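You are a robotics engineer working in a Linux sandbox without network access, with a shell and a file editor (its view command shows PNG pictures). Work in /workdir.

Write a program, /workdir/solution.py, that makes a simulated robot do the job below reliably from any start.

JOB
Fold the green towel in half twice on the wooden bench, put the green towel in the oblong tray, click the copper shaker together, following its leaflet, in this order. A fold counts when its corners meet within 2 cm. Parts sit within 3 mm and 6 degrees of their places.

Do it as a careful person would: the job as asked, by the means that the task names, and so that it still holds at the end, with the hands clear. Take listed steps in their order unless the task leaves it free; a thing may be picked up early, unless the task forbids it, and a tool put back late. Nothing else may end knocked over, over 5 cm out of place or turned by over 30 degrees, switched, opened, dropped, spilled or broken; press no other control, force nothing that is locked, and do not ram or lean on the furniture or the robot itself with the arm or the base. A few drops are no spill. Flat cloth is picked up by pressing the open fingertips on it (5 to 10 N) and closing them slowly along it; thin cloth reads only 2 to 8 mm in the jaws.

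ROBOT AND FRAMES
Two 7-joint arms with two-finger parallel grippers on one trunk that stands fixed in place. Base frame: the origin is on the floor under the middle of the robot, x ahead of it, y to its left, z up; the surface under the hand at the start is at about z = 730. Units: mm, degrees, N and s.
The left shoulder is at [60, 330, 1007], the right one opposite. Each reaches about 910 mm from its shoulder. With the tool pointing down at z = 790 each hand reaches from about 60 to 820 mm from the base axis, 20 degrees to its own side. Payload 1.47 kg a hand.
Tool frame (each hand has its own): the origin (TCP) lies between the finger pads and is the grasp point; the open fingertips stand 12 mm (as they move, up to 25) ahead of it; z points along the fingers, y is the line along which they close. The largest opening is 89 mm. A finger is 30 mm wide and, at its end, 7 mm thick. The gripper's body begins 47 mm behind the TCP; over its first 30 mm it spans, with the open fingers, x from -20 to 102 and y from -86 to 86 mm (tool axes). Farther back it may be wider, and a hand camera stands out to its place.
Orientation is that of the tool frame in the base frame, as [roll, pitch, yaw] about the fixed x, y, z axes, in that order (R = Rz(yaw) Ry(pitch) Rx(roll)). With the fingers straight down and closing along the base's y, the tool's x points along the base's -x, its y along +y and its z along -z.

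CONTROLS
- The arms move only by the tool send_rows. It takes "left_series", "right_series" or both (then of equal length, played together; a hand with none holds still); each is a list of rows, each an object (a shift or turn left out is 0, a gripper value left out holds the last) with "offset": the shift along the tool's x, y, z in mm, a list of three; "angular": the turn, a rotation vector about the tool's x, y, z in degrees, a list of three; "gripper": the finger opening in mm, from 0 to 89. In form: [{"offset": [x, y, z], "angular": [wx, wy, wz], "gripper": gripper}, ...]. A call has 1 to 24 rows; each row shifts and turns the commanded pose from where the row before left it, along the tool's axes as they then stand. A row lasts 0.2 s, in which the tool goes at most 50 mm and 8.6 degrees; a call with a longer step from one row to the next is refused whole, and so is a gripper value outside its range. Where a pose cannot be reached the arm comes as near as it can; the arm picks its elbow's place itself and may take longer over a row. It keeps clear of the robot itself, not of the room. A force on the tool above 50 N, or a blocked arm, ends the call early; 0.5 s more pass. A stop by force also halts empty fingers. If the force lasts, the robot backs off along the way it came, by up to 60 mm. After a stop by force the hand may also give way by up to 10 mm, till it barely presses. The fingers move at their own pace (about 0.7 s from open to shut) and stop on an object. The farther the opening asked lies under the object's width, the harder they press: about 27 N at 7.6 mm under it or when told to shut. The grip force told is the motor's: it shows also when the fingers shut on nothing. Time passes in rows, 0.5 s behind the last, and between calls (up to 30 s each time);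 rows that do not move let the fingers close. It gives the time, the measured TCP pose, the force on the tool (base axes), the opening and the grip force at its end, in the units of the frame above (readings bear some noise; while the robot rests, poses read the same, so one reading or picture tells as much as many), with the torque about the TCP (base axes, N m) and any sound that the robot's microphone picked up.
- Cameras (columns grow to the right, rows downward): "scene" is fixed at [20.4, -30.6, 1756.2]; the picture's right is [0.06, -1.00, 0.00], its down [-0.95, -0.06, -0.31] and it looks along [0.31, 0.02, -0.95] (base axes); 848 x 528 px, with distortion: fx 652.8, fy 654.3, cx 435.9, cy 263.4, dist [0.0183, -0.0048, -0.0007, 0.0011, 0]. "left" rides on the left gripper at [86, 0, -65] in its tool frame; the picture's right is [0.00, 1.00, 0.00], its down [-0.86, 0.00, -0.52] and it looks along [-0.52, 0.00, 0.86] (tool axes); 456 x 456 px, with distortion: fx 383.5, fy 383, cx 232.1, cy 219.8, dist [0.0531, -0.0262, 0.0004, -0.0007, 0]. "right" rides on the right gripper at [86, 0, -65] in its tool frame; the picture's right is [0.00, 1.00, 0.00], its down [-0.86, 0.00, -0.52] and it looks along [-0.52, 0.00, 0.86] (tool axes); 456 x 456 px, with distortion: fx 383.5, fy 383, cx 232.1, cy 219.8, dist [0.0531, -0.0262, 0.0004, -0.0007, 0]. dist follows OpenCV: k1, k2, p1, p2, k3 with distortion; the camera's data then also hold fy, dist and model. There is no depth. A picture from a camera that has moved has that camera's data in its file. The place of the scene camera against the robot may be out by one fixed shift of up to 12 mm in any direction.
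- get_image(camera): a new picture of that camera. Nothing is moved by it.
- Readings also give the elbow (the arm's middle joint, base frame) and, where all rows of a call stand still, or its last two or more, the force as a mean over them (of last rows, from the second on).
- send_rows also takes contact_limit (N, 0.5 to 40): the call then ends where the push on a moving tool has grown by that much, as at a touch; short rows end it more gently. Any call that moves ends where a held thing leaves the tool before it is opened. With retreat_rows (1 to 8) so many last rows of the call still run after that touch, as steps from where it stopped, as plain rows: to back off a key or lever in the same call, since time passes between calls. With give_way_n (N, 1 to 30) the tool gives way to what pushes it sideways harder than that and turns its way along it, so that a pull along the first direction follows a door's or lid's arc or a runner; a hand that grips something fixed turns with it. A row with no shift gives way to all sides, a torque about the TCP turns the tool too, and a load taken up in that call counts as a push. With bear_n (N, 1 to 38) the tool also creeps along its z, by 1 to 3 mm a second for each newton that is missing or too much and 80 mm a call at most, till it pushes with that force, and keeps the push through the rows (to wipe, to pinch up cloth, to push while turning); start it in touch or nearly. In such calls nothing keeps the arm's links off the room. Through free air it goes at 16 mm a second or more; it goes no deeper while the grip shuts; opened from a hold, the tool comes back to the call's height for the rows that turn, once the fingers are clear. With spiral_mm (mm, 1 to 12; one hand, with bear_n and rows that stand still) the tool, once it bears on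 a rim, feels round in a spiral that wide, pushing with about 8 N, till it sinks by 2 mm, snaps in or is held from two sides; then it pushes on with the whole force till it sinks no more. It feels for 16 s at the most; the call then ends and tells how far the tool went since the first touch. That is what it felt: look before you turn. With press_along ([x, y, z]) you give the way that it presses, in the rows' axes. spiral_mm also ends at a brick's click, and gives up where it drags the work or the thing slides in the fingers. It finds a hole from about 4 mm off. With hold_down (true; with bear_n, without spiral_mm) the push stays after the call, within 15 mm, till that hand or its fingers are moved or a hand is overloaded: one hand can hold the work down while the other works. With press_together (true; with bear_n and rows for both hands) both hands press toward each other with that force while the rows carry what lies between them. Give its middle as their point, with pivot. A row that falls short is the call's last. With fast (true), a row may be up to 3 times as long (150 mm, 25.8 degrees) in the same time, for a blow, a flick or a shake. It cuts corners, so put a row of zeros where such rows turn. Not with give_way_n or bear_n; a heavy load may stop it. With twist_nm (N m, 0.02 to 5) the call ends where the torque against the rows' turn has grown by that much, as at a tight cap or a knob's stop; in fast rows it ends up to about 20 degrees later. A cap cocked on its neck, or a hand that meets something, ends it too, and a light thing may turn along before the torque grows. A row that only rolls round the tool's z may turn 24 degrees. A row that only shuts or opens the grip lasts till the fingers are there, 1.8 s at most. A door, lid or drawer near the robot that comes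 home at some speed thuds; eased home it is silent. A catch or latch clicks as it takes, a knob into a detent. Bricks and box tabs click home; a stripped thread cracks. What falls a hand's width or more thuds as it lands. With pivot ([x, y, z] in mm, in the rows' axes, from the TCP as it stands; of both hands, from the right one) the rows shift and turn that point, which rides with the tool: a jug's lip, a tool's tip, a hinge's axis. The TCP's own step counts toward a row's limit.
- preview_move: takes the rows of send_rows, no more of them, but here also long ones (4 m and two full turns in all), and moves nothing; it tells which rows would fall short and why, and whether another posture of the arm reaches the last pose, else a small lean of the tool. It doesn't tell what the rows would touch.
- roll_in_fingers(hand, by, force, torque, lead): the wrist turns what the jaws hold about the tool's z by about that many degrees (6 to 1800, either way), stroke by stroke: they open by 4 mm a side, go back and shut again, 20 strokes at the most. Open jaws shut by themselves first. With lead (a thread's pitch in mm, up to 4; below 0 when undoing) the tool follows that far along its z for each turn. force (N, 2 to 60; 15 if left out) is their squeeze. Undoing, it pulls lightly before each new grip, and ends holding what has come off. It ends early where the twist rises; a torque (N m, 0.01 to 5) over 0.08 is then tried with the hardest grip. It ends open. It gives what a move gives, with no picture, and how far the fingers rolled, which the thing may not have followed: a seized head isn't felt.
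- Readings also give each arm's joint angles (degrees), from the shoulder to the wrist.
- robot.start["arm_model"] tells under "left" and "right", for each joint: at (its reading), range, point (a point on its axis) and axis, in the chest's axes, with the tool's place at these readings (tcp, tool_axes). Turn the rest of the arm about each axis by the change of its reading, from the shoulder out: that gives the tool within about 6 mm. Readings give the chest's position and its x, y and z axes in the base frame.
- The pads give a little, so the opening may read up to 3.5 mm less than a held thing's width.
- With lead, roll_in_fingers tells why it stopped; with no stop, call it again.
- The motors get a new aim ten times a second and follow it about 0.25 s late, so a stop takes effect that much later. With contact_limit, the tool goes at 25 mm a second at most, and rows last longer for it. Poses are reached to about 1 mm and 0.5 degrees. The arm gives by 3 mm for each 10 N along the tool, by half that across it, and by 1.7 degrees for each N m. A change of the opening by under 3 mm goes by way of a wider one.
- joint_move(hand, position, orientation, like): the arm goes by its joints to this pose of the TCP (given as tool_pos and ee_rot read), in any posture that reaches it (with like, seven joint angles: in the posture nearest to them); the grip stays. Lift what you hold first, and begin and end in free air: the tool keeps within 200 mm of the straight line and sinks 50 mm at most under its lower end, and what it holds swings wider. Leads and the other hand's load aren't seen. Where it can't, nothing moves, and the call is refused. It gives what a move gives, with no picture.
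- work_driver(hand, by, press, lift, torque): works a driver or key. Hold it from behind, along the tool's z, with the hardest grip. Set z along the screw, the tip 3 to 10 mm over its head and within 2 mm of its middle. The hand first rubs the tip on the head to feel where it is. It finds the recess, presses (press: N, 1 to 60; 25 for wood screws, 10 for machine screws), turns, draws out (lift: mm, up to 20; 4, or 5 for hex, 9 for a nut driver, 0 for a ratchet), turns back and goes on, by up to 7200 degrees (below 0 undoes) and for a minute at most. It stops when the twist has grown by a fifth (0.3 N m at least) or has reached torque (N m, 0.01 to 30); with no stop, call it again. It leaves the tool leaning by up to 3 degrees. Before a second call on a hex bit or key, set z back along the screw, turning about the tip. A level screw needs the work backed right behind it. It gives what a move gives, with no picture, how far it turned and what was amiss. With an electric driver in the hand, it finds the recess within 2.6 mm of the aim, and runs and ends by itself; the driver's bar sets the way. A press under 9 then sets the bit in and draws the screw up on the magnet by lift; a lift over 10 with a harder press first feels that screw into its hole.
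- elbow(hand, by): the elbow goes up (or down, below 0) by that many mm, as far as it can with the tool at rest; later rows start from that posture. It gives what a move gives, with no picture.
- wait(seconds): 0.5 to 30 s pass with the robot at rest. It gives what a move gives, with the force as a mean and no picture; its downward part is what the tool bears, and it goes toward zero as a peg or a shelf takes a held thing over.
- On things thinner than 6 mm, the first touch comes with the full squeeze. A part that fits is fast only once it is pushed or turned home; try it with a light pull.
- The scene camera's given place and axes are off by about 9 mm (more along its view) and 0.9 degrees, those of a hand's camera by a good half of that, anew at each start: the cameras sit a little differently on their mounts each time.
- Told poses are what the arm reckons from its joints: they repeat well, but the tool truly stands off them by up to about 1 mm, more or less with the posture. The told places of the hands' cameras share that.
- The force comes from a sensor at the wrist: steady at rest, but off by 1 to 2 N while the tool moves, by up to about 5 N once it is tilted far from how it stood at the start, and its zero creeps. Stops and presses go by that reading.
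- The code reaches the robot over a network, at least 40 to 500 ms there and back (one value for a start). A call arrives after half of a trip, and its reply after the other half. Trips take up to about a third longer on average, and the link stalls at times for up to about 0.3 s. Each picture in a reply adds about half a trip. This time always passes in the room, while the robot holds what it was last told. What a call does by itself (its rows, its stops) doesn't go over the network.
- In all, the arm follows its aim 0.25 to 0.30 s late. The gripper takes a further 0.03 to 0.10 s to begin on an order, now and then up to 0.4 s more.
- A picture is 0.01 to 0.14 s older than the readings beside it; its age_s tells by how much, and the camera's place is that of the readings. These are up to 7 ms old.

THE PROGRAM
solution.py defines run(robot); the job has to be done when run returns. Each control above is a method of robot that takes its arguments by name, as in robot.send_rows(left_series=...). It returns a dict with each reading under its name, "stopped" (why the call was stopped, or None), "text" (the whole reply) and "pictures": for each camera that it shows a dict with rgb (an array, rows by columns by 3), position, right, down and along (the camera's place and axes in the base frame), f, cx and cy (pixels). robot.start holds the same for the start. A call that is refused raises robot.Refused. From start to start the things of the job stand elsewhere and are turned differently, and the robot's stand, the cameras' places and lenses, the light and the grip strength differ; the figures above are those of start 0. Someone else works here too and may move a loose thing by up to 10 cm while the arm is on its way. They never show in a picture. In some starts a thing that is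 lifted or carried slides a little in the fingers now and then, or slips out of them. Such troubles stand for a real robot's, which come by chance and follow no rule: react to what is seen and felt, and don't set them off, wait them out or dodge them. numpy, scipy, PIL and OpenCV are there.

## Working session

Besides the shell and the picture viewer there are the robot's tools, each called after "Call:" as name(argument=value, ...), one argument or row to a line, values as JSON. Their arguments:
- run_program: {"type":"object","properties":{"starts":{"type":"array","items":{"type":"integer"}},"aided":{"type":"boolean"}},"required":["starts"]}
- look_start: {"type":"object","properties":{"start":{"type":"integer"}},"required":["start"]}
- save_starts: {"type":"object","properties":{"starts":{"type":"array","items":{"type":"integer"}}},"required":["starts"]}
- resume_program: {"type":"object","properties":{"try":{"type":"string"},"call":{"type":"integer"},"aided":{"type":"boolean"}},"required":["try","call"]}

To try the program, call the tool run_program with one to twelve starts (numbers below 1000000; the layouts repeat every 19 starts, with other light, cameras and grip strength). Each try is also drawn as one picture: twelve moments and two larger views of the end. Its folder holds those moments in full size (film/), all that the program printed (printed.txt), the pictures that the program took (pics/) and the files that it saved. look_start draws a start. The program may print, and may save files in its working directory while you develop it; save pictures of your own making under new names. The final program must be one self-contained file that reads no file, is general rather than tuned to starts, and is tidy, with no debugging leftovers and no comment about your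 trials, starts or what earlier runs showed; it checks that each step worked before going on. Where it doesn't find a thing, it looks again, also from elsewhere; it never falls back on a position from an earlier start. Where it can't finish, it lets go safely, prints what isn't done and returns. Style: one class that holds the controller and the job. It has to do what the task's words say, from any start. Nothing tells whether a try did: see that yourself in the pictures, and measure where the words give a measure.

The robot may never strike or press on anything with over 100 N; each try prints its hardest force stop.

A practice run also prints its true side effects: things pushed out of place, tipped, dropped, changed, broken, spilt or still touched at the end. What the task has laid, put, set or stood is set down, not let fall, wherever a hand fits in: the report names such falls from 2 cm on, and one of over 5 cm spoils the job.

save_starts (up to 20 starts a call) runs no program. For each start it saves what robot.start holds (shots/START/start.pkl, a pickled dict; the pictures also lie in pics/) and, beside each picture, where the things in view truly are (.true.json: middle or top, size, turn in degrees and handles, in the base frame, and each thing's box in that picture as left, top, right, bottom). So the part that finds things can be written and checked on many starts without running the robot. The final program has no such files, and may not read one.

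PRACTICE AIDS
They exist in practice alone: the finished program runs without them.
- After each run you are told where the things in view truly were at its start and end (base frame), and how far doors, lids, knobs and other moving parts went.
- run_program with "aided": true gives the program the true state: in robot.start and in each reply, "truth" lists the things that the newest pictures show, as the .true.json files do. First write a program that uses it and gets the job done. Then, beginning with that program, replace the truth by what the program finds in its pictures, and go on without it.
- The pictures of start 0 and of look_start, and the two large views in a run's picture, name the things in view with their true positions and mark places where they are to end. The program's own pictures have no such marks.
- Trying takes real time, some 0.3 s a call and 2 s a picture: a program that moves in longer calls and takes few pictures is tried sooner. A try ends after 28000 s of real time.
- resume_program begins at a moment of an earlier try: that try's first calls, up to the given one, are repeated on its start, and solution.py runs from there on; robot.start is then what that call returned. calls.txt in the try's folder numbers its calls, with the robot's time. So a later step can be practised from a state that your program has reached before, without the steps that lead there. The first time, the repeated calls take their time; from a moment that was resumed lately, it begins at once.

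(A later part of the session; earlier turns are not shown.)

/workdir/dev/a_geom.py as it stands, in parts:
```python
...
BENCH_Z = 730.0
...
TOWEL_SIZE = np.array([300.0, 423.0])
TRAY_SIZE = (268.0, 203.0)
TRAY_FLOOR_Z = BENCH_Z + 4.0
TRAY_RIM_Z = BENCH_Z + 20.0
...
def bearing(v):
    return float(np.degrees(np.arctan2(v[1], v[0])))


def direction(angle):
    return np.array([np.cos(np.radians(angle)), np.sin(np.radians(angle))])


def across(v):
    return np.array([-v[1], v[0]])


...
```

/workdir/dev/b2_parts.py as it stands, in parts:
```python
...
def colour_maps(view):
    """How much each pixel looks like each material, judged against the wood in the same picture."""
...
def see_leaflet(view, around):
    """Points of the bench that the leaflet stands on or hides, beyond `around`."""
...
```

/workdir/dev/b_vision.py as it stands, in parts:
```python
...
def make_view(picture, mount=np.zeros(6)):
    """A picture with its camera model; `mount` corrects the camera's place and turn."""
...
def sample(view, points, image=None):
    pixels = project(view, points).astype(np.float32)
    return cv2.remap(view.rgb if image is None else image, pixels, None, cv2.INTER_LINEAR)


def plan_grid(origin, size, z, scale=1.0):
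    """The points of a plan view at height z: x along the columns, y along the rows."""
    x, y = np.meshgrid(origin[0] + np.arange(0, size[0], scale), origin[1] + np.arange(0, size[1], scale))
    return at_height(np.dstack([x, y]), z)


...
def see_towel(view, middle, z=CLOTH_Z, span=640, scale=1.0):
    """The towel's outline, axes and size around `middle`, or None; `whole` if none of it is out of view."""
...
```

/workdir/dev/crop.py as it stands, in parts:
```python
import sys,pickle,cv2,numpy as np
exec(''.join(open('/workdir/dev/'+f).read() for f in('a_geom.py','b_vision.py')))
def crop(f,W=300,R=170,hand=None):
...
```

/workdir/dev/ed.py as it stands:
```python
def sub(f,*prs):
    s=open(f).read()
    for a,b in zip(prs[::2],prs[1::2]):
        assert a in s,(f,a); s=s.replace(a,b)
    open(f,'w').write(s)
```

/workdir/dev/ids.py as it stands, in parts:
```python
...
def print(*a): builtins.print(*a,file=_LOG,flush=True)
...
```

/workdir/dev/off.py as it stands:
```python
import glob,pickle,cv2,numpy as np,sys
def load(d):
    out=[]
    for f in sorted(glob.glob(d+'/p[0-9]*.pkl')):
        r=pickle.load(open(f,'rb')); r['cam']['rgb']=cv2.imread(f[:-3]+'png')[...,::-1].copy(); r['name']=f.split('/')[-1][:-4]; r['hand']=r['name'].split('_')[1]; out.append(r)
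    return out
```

```bash
cd /workdir/dev; grep -E "\[touch<pinch" ../runs/024_start6/log.txt | head -2 | grep -oE "F\[[^]]*\]" | tr '\n' ' '; cat >> b2_parts.py <<'E'


def see_tray(view, around):
    """The tray's middle and axes, found by its dark rim, or None; `left` runs across it."""
    origin, scale, half = np.asarray(around) - 400.0, 2.0, 88
    colours = colour_maps(view)
    dark = sample(view, plan_grid(origin, (800, 800), TRAY_RIM_Z, scale), colours["black"] - 0.5)
    best = (0.0, 0.0, (0, 0))
    for turn in np.arange(-90.0, 90.0, 1.5):
        beyond = off_tray(SimpleNamespace(middle=np.zeros(2), ahead=direction(turn)),
                          plan_grid((-half * scale,) * 2, (2 * half * scale,) * 2, 0.0, scale)[..., :2])
        template = np.float32(-beyond * np.exp(-(beyond / 3.5) ** 2))
        _, score, _, place = cv2.minMaxLoc(cv2.matchTemplate(dark, template / template.clip(0).sum(), cv2.TM_CCORR))
        best = max(best, (score, turn, place))
    score, turn, place = best
    DBG("tray", score)
    if score < 0.4:
        return None
    return SimpleNamespace(middle=origin + np.add(place, half) * scale, ahead=direction(turn), left=direction(turn + 90))


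def off_tray(tray, points):
    """How far these points lie outside the tray's rim; below 0 inside it."""
    offsets = (points - tray.middle) @ np.column_stack([tray.ahead, across(tray.ahead)])
    over = np.abs(offsets) - TRAY_SIZE / 2 + TRAY_CORNER
    return np.linalg.norm(over.clip(0), axis=-1) + over.max(-1).clip(None, 0) - TRAY_CORNER


def bench_before(view, towel):
    """How much bare bench there is between the towel and the robot."""
    near = towel.outline[:, 0].min() - 5
    strip = sample(view, plan_grid((near - 120, towel.middle[1] - 120), (120, 240), BENCH_Z))
    profile = np.log(np.median(strip, axis=0)[::-1] + 6.0)
    return 5 + int(np.argmax(np.append(np.abs(profile - profile[0]).max(1) > 0.25, True)))
E
python3 - <<'E'
from ed import sub
sub('a_geom.py',"TRAY_SIZE = (268.0, 203.0)","TRAY_SIZE = np.array([268.0, 203.0])\nTRAY_CORNER = 14.0")
E
cat > t7.py <<'E'
import sys,glob,time
src=''.join(open('/workdir/dev/'+f).read() for f in('a_geom.py','b_vision.py','b2_parts.py'))
exec(src)
def DBG(*a): print(round(a[1],2),end='')
from off import load
for d in sorted(glob.glob('../runs/02[45]_*')):
    P=load(d); print(d[8:],end=' ')
    for i in (14,17):
        r=P[i]; tr=r['truth']['tray']; v=make_view(r['cam'],r['mount']); t0=time.time()
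        t=see_tray(v,np.array(tr['top'][:2])+[31,-20])
        print(t and ((t.middle-tr['top'][:2]).round().tolist(),round(bearing(t.ahead)-tr['yaw']-90,1)),end=' | ')
    r=P[7]; v=make_view(r['cam'],r['mount']); T=np.array(r['truth']['green towel']['centre'][:2]); c=see_towel(v,T)
    L=see_leaflet(v,T)
    print(round(time.time()-t0,1),'bench',bench_before(v,c),round(c.outline[:,0].min()-r['truth']['wooden bench']['top'][0]+290),'leaf',len(L) and round(cKDTree(L).query(c.outline)[0].min()))
E
python3 t7.py
```

```text
F[-0.1, -0.1, 0.1] F[-1.9, 0.4, 3.6] F[-1.0, 0.5, 7.9] F[-4.2, -0.1, 6.3] 024_start0 0.73([1.0, 0.0], 0.0) | 0.56([-1.0, 2.0], -1.5) | 0.5 bench 47 41 leaf 0
024_start16 0.74([1.0, 0.0], 0.0) | 0.63([1.0, 0.0], 0.0) | 0.5 bench 47 41 leaf 0
024_start2 0.68([1.0, 0.0], 0.0) | 0.55([3.0, 2.0], 0.0) | 0.5 bench 47 40 leaf 32
024_start4 0.79([-1.0, 0.0], 0.0) | 0.55([-3.0, 0.0], -1.5) | 0.5 bench 47 38 leaf 0
024_start5 0.8([1.0, -2.0], 0.5) | 0.63([1.0, 0.0], -1.0) | 0.5 bench 59 53 leaf 0
024_start6 0.82([1.0, 0.0], 0.5) | 0.56([1.0, 2.0], 0.5) | 0.5 bench 64 55 leaf 14
024_start7 0.76([-1.0, 0.0], 1.0) | 0.55([1.0, 2.0], 0.5) | 0.5 bench 53 46 leaf 38
024_start9 0.74([-1.0, 0.0], 0.0) | 0.49([1.0, 2.0], 1.0) | 0.5 bench 24 17 leaf 0
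025_start0 0.87([1.0, 0.0], 0.0) | 0.84([-1.0, 0.0], 0.0) | 0.5 bench 47 41 leaf 0
025_start14 0.52([-1.0, 0.0], -2.0) | 0.5([3.0, 2.0], -0.5) | 0.5 bench 49 41 leaf 0
025_start15 0.55([7.0, 18.0], 2.0) | 0.52([-5.0, 16.0], 2.0) | 0.5 bench 77 69 leaf 10
025_start2 0.68([1.0, 2.0], 0.0) | 0.58([3.0, 0.0], 0.0) | 0.6 bench 47 40 leaf 32
025_start4 0.84([-3.0, 0.0], 1.0) | 0.69([-1.0, 0.0], 1.0) | 0.5 bench 47 38 leaf 0
025_start9 0.75([-1.0, -2.0], 0.5) | 0.61([1.0, -2.0], 0.5) | 0.5 bench 24 16 leaf 0
```

```bash
cd /workdir/dev; ls; cat bd.sh; cat a_geom.py; cat c_ctrl.py
```

```text
a_geom.py
armgen.py
b2_parts.py
b_vision.py
bd.sh
c_ctrl.py
core0.py
crop.py
d_towel.py
devmix.py
e1.py
e10.py
e2.py
e3.py
e4.py
e5.py
e6.py
e7.py
e8.py
e9.py
e_shaker.py
ed.py
f1.py
f2.py
f3.py
f4.py
g1.py
g2.py
g3.py
h_dev.py
ids.py
ids_gen.py
last.sh
lg.sh
lib0.py
lint.py
mk.sh
mock.py
mont.py
off.py
t1.py
t2.py
t3.py
t4.py
t5.py
t6.py
t7.py
tl.sh
tw.sh
vis0.py
x6.py
#!/bin/bash
cd /workdir/dev; (cat a_geom.py b_vision.py b2_parts.py c_ctrl.py d_towel.py e_shaker.py ids_gen.py armgen.py h_dev.py; echo "VAR=$2"; cat $1) > ../solution.py; python3 -m py_compile ../solution.py
python3 lint.py ../solution.py
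"""Fold the towel twice, lay it in the tray and click the shaker together.

Lengths are in mm and angles in degrees, in the robot's base frame. A pose is the vector
[x, y, z, heading, tilt x, tilt y]: the heading is the way the hand camera stands out, and the
tilt is a rotation vector that leans the fingers away from straight down.
"""
from collections import namedtuple
from types import SimpleNamespace

import cv2
import numpy as np
from scipy.optimize import least_squares
from scipy.spatial import cKDTree
from scipy.spatial.transform import Rotation

HANDS = ("left", "right")
SIDE = {"left": 1, "right": -1}
OTHER = {"left": "right", "right": "left"}
BENCH_Z = 730.0
CLOTH_Z = BENCH_Z + 1.5
REACH = 705.0
OPEN = 89.0
CLEAR = 185.0
CAMERA_PLACE = np.array([86.0, 0.0, -65.0])
CAMERA_SLANT = 31.2
MOUNT_SPREAD = np.array([5.0, 5.0, 8.0, 0.5, 0.5, 0.5])
TOWEL_SIZE = np.array([300.0, 423.0])
TRAY_SIZE = np.array([268.0, 203.0])
TRAY_CORNER = 14.0
TRAY_FLOOR_Z = BENCH_Z + 4.0
TRAY_RIM_Z = BENCH_Z + 20.0

# The shaker's parts in the leaflet's order. rings: radius and height of the circles that make the outline;
# lip: those of its sharpest edge, across which the colour `mix` rises outward; seat: the foot's height in
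# the finished shaker; hold: how far above the foot the fingertips end.
Part = namedtuple("Part", "name colour size rings lip mix seat hold snaps")
PARTS = (
    Part("boot", "black", 58, [(29, 0), (29, 18)], [(29, 0), (29, 18)], (1, 1, 1), 0.0, 4.0, False),
    Part("tin", "copper", 58, [(22.5, 0), (29, 88)], [(27.5, 88)], (1, 0, 0), 4.0, 60.0, False),
    Part("strainer", "pale", 58, [(25, 0), (29, 13.5)], [(29, 13)], (1, 0, -1), 80.0, 7.0, False),
    Part("dome", "copper", 63, [(31.5, 0), (31, 12), (25, 25), (14, 43)], [(11.5, 43)], (1, 0, -1), 81.5, 2.5, True),
    Part("cap", "copper", 34, [(17, 0), (16.5, 19)], [(17, 0), (16.5, 18)], (0, 1, 1), 113.0, 5.0, True),
)


# ---------------------------------------------------------------- geometry

def wrap(angle, period=360.0):
    return (angle + period / 2) % period - period / 2


def bearing(v):
    return float(np.degrees(np.arctan2(v[1], v[0])))


def direction(angle):
    return np.array([np.cos(np.radians(angle)), np.sin(np.radians(angle))])


def across(v):
    return np.array([-v[1], v[0]])


def unit(v):
    return np.asarray(v, float) / np.linalg.norm(v)


def distance(a, b):
    return float(np.hypot(a[0] - b[0], a[1] - b[1]))


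def pose(xy, z, heading, tilt=(0.0, 0.0)):
    return np.array([xy[0], xy[1], z, heading, tilt[0], tilt[1]], float)


def shifted(p, xy=(0.0, 0.0), z=0.0):
    return p + np.array([xy[0], xy[1], z, 0.0, 0.0, 0.0])


def lean(toward, angle):
    """The tilt that points the fingers by `angle` toward the bearing `toward`."""
    return -across(direction(toward)) * angle


def axes(p):
    upright = Rotation.from_euler("xz", [180.0, p[3]], degrees=True)
    return (Rotation.from_rotvec([p[4], p[5], 0.0], degrees=True) * upright).as_matrix()


def tips(opening):
    """How far the fingertips stand ahead of the TCP; they swing forward as the jaws shut."""
    return float(np.sqrt(55.0 ** 2 - (opening / 2 - 9.5) ** 2) - 30.0)


def view_pose(target, height, heading, slant=0.0):
    """The pose from which the hand camera, `height` above the bench, looks at `target`."""
    p = pose((0, 0), 0, heading, lean(heading, CAMERA_SLANT - slant))
    camera = np.append(target[:2] + direction(heading) * height * np.tan(np.radians(slant)), BENCH_Z + height)
    p[:3] = camera - axes(p) @ CAMERA_PLACE
    return p



def room(p, points, back, ahead, aside):
    """The least distance of these points from a rectangle round the pose; below 0 inside it."""
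    offsets = np.reshape(points, (-1, 2)) - p[:2]
    along, sideways = offsets @ direction(p[3]), np.abs(offsets @ direction(p[3] + 90))
    return float(np.max([along - ahead, -back - along, sideways - aside], axis=0).min(initial=1000.0))

class Job:
    """The controller of both arms and the steps of the job."""

    def __init__(self, robot):
        self.robot = robot
        self.state = robot.start
        self.arm_model = robot.start["arm_model"]
        self.chest = np.array(robot.start["chest position"], float)
        self.shoulder = {hand: self.chest[:2] + self.arm_model[hand]["point"][0][:2] for hand in HANDS}
        self.mount = {camera: np.zeros(6) for camera in ("scene",) + HANDS}
        self.places = {}
        self.leaflet = np.zeros((0, 2))
        self.snaps = 0

    # ------------------------------------------------------------ controller

    def call(self, control, **arguments):
        reply = getattr(self.robot, control)(**arguments)
        if "left_tool_pos" in reply:
            self.state = reply
        self.snaps += any(line.startswith("heard") and "snap" in line for line in reply["text"].splitlines())
        return reply

    def picture(self, camera):
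        return self.call("get_image", camera=camera)["pictures"][camera]

    def look(self, camera):
        return make_view(self.picture(camera), self.mount[camera])

    def width(self, hand):
        return self.state[hand + "_grip_width"]

    def azimuth(self, hand, xy):
        return bearing(np.asarray(xy[:2]) - self.shoulder[hand])

    def unwound(self, hand, p):
        """The pose with its heading counted so that turning to it never crosses the wrist's end stop."""
        out = self.azimuth(hand, p)
        return pose(p, p[2], out + wrap(p[3] - out), p[4:])

    def where(self, hand):
        turn = Rotation.from_euler("xyz", self.state[hand + "_ee_rot"], degrees=True)
        tilt = Rotation.align_vectors([turn.as_matrix()[:, 2]], [[0.0, 0.0, -1.0]])[0]
        place = self.state[hand + "_tool_pos"]
        heading = bearing((tilt.inv() * turn).as_matrix()[:, 0])
        return self.unwound(hand, pose(place, place[2], heading, tilt.as_rotvec(degrees=True)))

    def move(self, paths, step=45.0, turn=7.0, **options):
        """Take each hand through its list of (pose, opening), in step; False if that was cut short."""
        at = {hand: self.where(hand) for hand in paths}
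        rows = {hand: [] for hand in paths}
        for points in zip(*paths.values()):
            goal = {hand: self.unwound(hand, p) for hand, (p, _) in zip(paths, points)}
            ways = [goal[hand] - at[hand] for hand in paths]
            count = 1 + int(max(max(np.linalg.norm(way[:3]) / step, np.linalg.norm(way[3:]) / turn) for way in ways))
            for hand, (_, opening) in zip(paths, points):
                stations = np.linspace(at[hand], goal[hand], count + 1)
                for a, b in zip(stations, stations[1:]):
                    row = {"offset": (axes(a).T @ (b - a)[:3]).tolist(),
                           "angular": Rotation.from_matrix(axes(a).T @ axes(b)).as_rotvec(degrees=True).tolist()}
                    if opening is not None:
                        row["gripper"] = float(opening)
                    rows[hand].append(row)
            at = goal
        for first in range(0, max(map(len, rows.values())), 24):
            series = {hand + "_series": rows[hand][first:first + 24] for hand in rows}
            reply = self.call("send_rows", **series, **options)
            if reply["stopped"] or "out of reach" in reply["text"]:
                return False
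        return True

    def posture(self, hand, p):
        """Joint angles that reach the pose with the elbow up, and by how much they miss it."""
        model = self.arm_model[hand]
        p = self.unwound(hand, p)
        out, wanted, sign = self.azimuth(hand, p), axes(p), np.sign(model["axis"][0][2])

        def miss(angles):
            tcp, frame = np.array(model["tcp"], float), np.array(model["tool_axes"], float).T
            for k in reversed(range(7)):
                turn = Rotation.from_rotvec(unit(model["axis"][k]) * (angles[k] - model["at"][k]), degrees=True)
                tcp, frame = model["point"][k] + turn.apply(tcp - model["point"][k]), turn.as_matrix() @ frame
            return np.r_[self.chest + tcp - p[:3], 200 * (frame - wanted).ravel(), 0.05 * angles[2]]

        low, high = np.array(model["range"]).T
        guess = np.clip([sign * out, 0.0, 0.0, 100.0, 0.0, 70.0, -sign * (p[3] - out)], low + 1, high - 1)
        fit = least_squares(miss, guess, bounds=(low, high), max_nfev=30)
        return fit.x, float(np.linalg.norm(fit.fun[:-1]))

    def swing(self, hand, *choices):
        """Go through free air to the first of these poses that the arm can take; False if there is none."""
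        for p in choices:
            angles, miss = self.posture(hand, p)
            if miss > 5.0:
                continue
            try:
                reply = self.call("joint_move", hand=hand, position=p[:3].tolist(), like=angles.tolist(),
                                  orientation=Rotation.from_matrix(axes(p)).as_euler("xyz", degrees=True).tolist())
            except self.robot.Refused:
                if self.move({hand: [(p, None)]}):
                    return True
            else:
                if not reply["stopped"]:
                    return True
        return False

    def rise(self, hands, height=220.0):
        """Lift these hands straight up to that height above the bench."""
        low = {hand: self.where(hand) for hand in hands if self.where(hand)[2] < BENCH_Z + height - 5}
        if low:
            self.move({hand: [(pose(p, BENCH_Z + height, p[3], p[4:]), None)] for hand, p in low.items()})

    def grip(self, hands, opening):
        if any(abs(self.width(hand) - opening) > 3 for hand in hands):
            self.move({hand: [(self.where(hand), opening)] * 3 for hand in hands})

    def park(self, hand):
        self.rise([hand])
        place = pose(self.shoulder[hand] + [240.0, SIDE[hand] * 140.0], BENCH_Z + 320, 0.0)
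        if np.abs(self.where(hand) - place).max() > 10:
            self.swing(hand, place)

    def view_from_above(self, hand, target, height, heading=0.0, slant=3.0):
        """Aim the hand camera at `target`, from another side if the arm cannot do it from this one."""
        self.rise([hand])
        self.grip([hand], OPEN)
        out = self.azimuth(hand, target)
        self.swing(hand, view_pose(target, height, heading, slant),
                   *(view_pose(target, height, out, other) for other in (0.0, 15.0, -15.0, -30.0)))
        return self.picture(hand)
```

```bash
cd /workdir/dev; cat d_towel.py; cat h_dev.py; cat f3.py; cat tw.sh
```

```text
    # ------------------------------------------------------------ towel

    def calibrate(self, hand, middle):
        """Find how the hand camera sits on its mount, from three views of the flat towel."""
        out = self.azimuth(hand, middle)
        pictures = [self.view_from_above(hand, middle, 360, out + turn, 20.0) for turn in (-110, 110)]
        pictures.insert(0, self.view_from_above(hand, middle - [60.0, 0.0], 490, 0.0, 5.0))
        mount = fit_mount(pictures, middle)
        if mount is not None:
            self.mount[hand] = mount
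        return mount is not None

    def survey_towel(self, hand, middle, height=490.0, z=CLOTH_Z):
        picture = self.view_from_above(hand, middle - [0.08 * height, 0.0], height)
        return see_towel(make_view(picture, self.mount[hand]), middle, z)

    def touch(self, poses, opening, force, floor=BENCH_Z):
        """Lower the fingertips onto the cloth at these poses and bear on it."""
        low = floor + tips(opening) + 9
        ready = self.move({hand: [(pose(p, low + above, p[3], p[4:]), opening) for above in (50, 12, 0)]
                           for hand, p in poses.items()}, step=35)
        return ready and self.move({hand: [(self.where(hand), opening)] * 9 for hand in poses}, bear_n=force)

    def iron(self, poses, floor=BENCH_Z):
        """Press down what the jaws have creased."""
        self.touch(poses, 10.0, 8.0, floor)
        self.rise(poses, 80)

    def pinch(self, edges, depth, force=7.0, tilt=0.0, off=6.0):
        """Gather `depth` of cloth from an edge into the jaws: one finger pins it, the other sweeps it in.

        `edges` gives for each hand the point on the edge, the way out from the towel and the heading.
        """
        opening = depth + off
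        back = opening / 2 - off - tips(opening) * np.sin(np.radians(tilt))
        poses = {hand: pose(point - outward * back, 0, heading, lean(bearing(-outward), tilt))
                 for hand, (point, outward, heading) in edges.items()}
        if not self.touch(poses, opening, force):
            return False
        widths = np.append(np.linspace(opening, 0, int(opening / 5) + 3)[1:], [0, 0])
        self.move({hand: [(shifted(self.where(hand), edges[hand][1] * (w - opening) / 2,
                                   FF * (tips(max(w, 19)) - tips(opening))), w)
                          for w in widths] for hand in edges}, bear_n=force)
        return all(self.width(hand) > 1.0 for hand in edges)

    def turn_over(self, ends, height, low, power=1.0):
        """Peel the held edge back and carry it over, to `low` above the bench at `ends`."""
        paths = {}
        for hand, end in ends.items():
            start = self.where(hand)
            paths[hand] = [(pose(start[:2] + (end - start[:2]) * part,
                                 BENCH_Z + 6 + tips(0) + height * abs(np.sin(np.pi * part)) ** power + (low - 6) * part,
                                 start[3]), 0.0) for part in np.linspace(0, 1, 16)]
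        return self.move(paths, step=25)

    def lay(self, ends, onward, opening, low):
        """Lower the held edge to `low` at `ends` and let go, the trailing finger standing still."""
        down = {hand: pose(end, low + tips(0), self.where(hand)[3]) for hand, end in ends.items()}
        self.move({hand: [(p, 0.0)] for hand, p in down.items()}, step=8)
        self.note("down")
        self.move({hand: [(shifted(p, onward * opening * part / 2, up), opening * part)
                          for part, up in ((0.25, 0), (0.5, 0), (0.75, 0), (1, 0), (1, 15), (1, 60))]
                   for hand, p in down.items()}, step=15)
        self.note("opened")

    def spread(self, strokes, length, floor=BENCH_Z, tilt=2.0, force=6.0):
        """Smooth `length` of cloth out: one finger pins it, the other strokes away from that one.

        `strokes` gives for each hand the stroke's end, its way and the heading.
        """
        poses = {hand: pose(end - onward * length, 0, heading, lean(bearing(onward), tilt))
                 for hand, (end, onward, heading) in strokes.items()}
        if self.touch(poses, 4.0, force, floor):
            widths = np.append(np.linspace(4, length, int(length / 5))[1:], [length] * 2)
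            self.move({hand: [(shifted(self.where(hand), strokes[hand][1] * (w - 4) / 2,
                                       tips(w) - tips(4) + np.radians(tilt) * (w - 4) / 2), w)
                              for w in widths] for hand in strokes}, bear_n=force)
        self.rise(strokes, 80)

    def slide(self, hand, start, end):
        """Press the spread fingers on the towel at one pose and slide it to the other."""
        self.rise([hand], 120)
        if self.swing(hand, pose(start, BENCH_Z + 140, start[3])) and self.touch({hand: start}, 70.0, 5.0, BENCH_Z + 5):
            for heading in (start[3], end[3]):
                self.move({hand: [(pose(end, self.where(hand)[2], heading), None)]}, step=10, turn=7.6, bear_n=5)
        self.rise([hand], 120)

import time, pickle
class Dev(Job):
    npic=0; ncall=0; t0=time.time()
    def __init__(s,robot):
        s.k=start_id(robot)
        if 'arm_model' not in robot.start: robot.start['arm_model']=ARM
        super().__init__(robot); s.truth={}; s.learn(robot.start)
    def learn(s,reply):
        for t in reply.get('truth') or []: s.truth[t['name']]=t
    def tagof(s):
        import sys
        f=sys._getframe(2); n=[]
        while f and len(n)<2:
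            if f.f_code.co_name not in('call','move','swing','picture','look','<listcomp>','<dictcomp>'): n.append(f.f_code.co_name)
            f=f.f_back
        return '<'.join(n)
    def call(s,control,**a):
        tag=s.tagof()
        try: reply=super().call(control,**a)
        except s.robot.Refused as e:
            print('REFUSED',tag,control,str(e)[:300]); raise
        s.learn(reply); s.ncall+=1
        if control=='get_image':
            cam=a['camera']; p=dict(reply['pictures'][cam]); s.npic+=1
            name=f'p{s.npic:03d}_{cam}'
            cv2.imwrite(name+'.png',p.pop('rgb')[...,::-1])
            pickle.dump(dict(cam=p,state={k:v for k,v in s.state.items() if k not in('pictures','truth','arm_model')},truth=dict(s.truth),tag=tag,mount=s.mount[cam]),open(name+'.pkl','wb'))
            print(f'#{s.ncall} PIC',name,tag)
        elif control!='preview_move':
            hs=[h for h in HANDS if h+'_series' in a or a.get('hand')==h]
            L=reply; I=lambda v:[int(round(x)) for x in v]
            print(f"#{s.ncall} [{tag}] {'' if control=='send_rows' else control}{'B' if 'bear_n' in a else ''} t={L['time_s']}",' | '.join(f"{h[0]} {np.round(s.where(h)[:3],1).tolist()} {I(s.where(h)[3:])} F{L[h+'_force']} w{L[h+'_grip_width']} g{L[h+'_grasp_force']} J{I(L[h+'_joint angles'])} M{L[h+'_moment']}" for h in hs))
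            ex=[l for l in L['text'].split('\n') if not l.startswith(("left_","right_","chest","time_s","left joints","right joints"))]
            if ex: print('    !!',' / '.join(ex)[:500])
        return reply
    def corners(s):
        return np.array(s.truth['green towel']['own_corners'],float) if 'green towel' in s.truth else np.zeros((4,3))
    def note(s,tag):
        if 'green towel' not in s.truth: return 0
        if not any(t['name']=='green towel' for t in s.state.get('truth') or []): tag+='(stale)'
        t=s.truth['green towel']; C=s.corners(); d=max(np.linalg.norm(a-b) for a in C for b in C); e=max(distance(a,b) for a in C for b in C)
        I=lambda v:[int(round(x)) for x in v]
        print('  towel',tag,'NL',I(C[1]),'FL-NL',I(C[0]-C[1]),'NR-NL',I(C[2]-C[1]),'FR-NR',I(C[3]-C[2]),'top',int(t.get('top_z',0)),'open',t['lies_open'],'span',round(d),round(e))
        return d
    def pt(s,tag,*ps):
        o=[]
        for p in ps:
            t=s.truth.get(NAMES[p.name])
            if t: o.append(f"{p.name} {[int(x) for x in t['centre'][:2]+t['foot_top_z']]} t{t['tilt']}"+(f" err{(s.places[p.name]-t['centre'][:2]).round(1).tolist()}" if tag[:2] in('si','su') else ''))
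        print('  parts',tag,' | '.join(o))
    V={}
    def bias(s,part): return s.V.get('off',0)*direction(s.k*47+PARTS.index(part)*100)
def DBG(*a): print('   dbg',*[np.round(x,2) if not isinstance(x,str) else x for x in a])
NAMES=dict(boot='shaker boot',tin='shaker tin',strainer='strainer',dome='shaker dome',cap='shaker cap')
FF=0.8; TWIST=0
def near_corner(s,h,guess,way):
    t=see_towel(s.look(h),guess,span=200)
    if t is None: return guess
    o=t.outline[np.linalg.norm(t.outline-guess,axis=1)<40]
    return o[np.argmax(o@way)] if len(o) else guess
def run(robot):
    s=Dev(robot); k=s.k
    V=dict(D1=38,in1=55,r1=-4,H1=70,p1=1,tS=3,D2=40,in2=65,r2=-5,H2=95,p2=1,C=[(30,-10),(40,12),(24,-10)])
    V.update(VAR.get(k,{})); print(k,VAR.get(k))
    s.rise(HANDS,330); s.park('right'); s.park('left')
    c=see_towel(s.look('scene'),(550,0),span=1400,scale=3.0); T=c.middle
    s.calibrate('left',T); s.park('left'); s.calibrate('right',T)
    c=see_towel(s.look('right'),T); s.note('flat'); T0=c.middle
    E={h:edge_point(c,corner(c,1,l)-l*c.left*V['in1'],c.ahead) for h,l in SIDE.items()}
    HD={h:bearing(-l*c.left) for h,l in SIDE.items()}
    for h in ('right','left'): s.swing(h,pose(E[h]-c.ahead*70,980,HD[h]))
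    s.pinch({h:(E[h],c.ahead,HD[h]) for h in HANDS},V['D1']); s.note(f"pinched1 w{s.width('left')},{s.width('right')}")
    off={h:-l*c.left*V['in1']+c.ahead*(V['D1']+V['r1']+(corner(c,1,l)-E[h])@c.ahead)+c.left*5 for h,l in SIDE.items()}
    N={h:corner(c,-1,l) for h,l in SIDE.items()}
    s.turn_over({h:N[h]+off[h]+c.ahead*18 for h in HANDS},V['H1'],30,V['p1']); s.note('over')
    N={h:near_corner(s,h,N[h],l*c.left-c.ahead) for h,l in SIDE.items()}; C=s.corners()
    print('  towel errs',(N['left']-C[1,:2]).round(),(N['right']-C[2,:2]).round())
    s.lay({h:N[h]+off[h] for h in HANDS},-c.ahead,44,BENCH_Z+8)
    s.spread({h:(N[h]-l*c.left*(V['in1']-15)+c.ahead*2,-c.ahead,HD[h]) for h,l in SIDE.items()},80,tilt=V['tS']); s.note('FOLD1')
    s.rise(HANDS); T=c.middle-c.ahead*75
    h='left'; s.park('right'); c=s.survey_towel(h,T,z=733)
    n=-c.left; hd=bearing(c.ahead)
    e=edge_point(c,corner(c,-1,-1)+c.ahead*V['in2'],n)
    s.swing(h,pose(e-n*20,930,hd))
    s.pinch({h:(e,n,hd)},V['D2'],8,0.5); s.note(f'pinched2 w{s.width(h)}')
    K=corner(c,-1,1); off=c.ahead*(V['in2']+2)+n*(V['D2']+V['r2']+(corner(c,-1,-1)-e)@n)
    s.turn_over({h:K+off+n*20},V['H2'],40,V['p2']); s.note('over')
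    K=near_corner(s,h,K,c.left-c.ahead); print('  towel errs',(K-s.corners()[1,:2]).round())
    s.lay({h:K+off},-n,44,BENCH_Z+14); s.look(h)
    for lane in (V['in2'],25,125):
        s.spread({h:(K+c.ahead*lane+n*6,-n,hd)},84,BENCH_Z+5,V['tS']); d=s.note('FOLD2' if lane==125 else 'spread')
    T=T+c.left*105
    c=s.survey_towel(h,T,300,736)
    s.view_from_above(h,T+[60,200],480)
    tr=s.truth['tray']; M=np.array(tr['top'][:2]); a=direction(wrap(tr['yaw']+90,180)); u=across(a)
    s.swing('right',view_pose(M-a*60,200,-90,68.0),view_pose(M-a*60,200,s.azimuth('right',M)+180,70.0))
    n=-c.left; floor=BENCH_Z
    for D,s0 in V['C']:
        e=edge_point(c,c.middle,n); L=(e-edge_point(c,e,-n))@n-D; hd=bearing(n)+90
        s.swing(h,pose(e-n*40,900,hd))
        s.pinch({h:(e,n,hd)},D,8,3); s.note(f"pinched3 D{D} s{s0} L{L:.0f} w{s.width(h)}")
        w=s.where(h); z0=TRAY_FLOOR_Z+tips(0)+4
        s.move({h:[(pose(w[:2]-n*L*x,z0+L*y+z,hd),0) for x,y,z in((0,.2,0),(.15,.6,0),(.4,.9,0),(.55,1,50))]},step=15); s.note(f'hang w{s.width(h)}')
        rim=M-a*131; hd=bearing(a)+90
        s.move({h:[(pose(rim+a*(s0-25),z0+L+50,hd),0)]},step=15,turn=5); s.note(f'turned w{s.width(h)}'); s.look('right')
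        P=[(s0-25,L+25),(s0-15,L+6),(s0+20,L-2)]+[(s0+(20-s0)*x+L*x,L*(1-x**1.5)**(1/1.5)) for x in (.3,.45,.6,.75,.87,.96)]
        s.move({h:[(pose(rim+a*x,z0+z,hd),0) for x,z in P[:5]]},step=10); s.note('mid'); s.look('right')
        s.move({h:[(pose(rim+a*x,z0+z,hd),0) for x,z in P[5:]]},step=10)
        s.lay({h:rim+a*(L+26)},a,36,TRAY_FLOOR_Z+9); d=s.note('TRAY')
        c=s.survey_towel(h,M,300,740); n=c.ahead; floor=TRAY_FLOOR_Z
        if d>70: break
    print('  towel tray',s.truth['tray']['top'],M)
#!/bin/bash
# tw.sh RUN regex
cd /workdir; for d in runs/$1_*; do head -1 $d/log.txt | tr -d "' "; grep -E "^  towel ($2)" $d/log.txt | sed -E 's/, /,/g; s/  towel / /; s/ open [0-9.]+//; s/FL-NL |NR-NL |FR-NR |NL //g; s/top/z/; s/span/s/' | cut -c1-130; done
```

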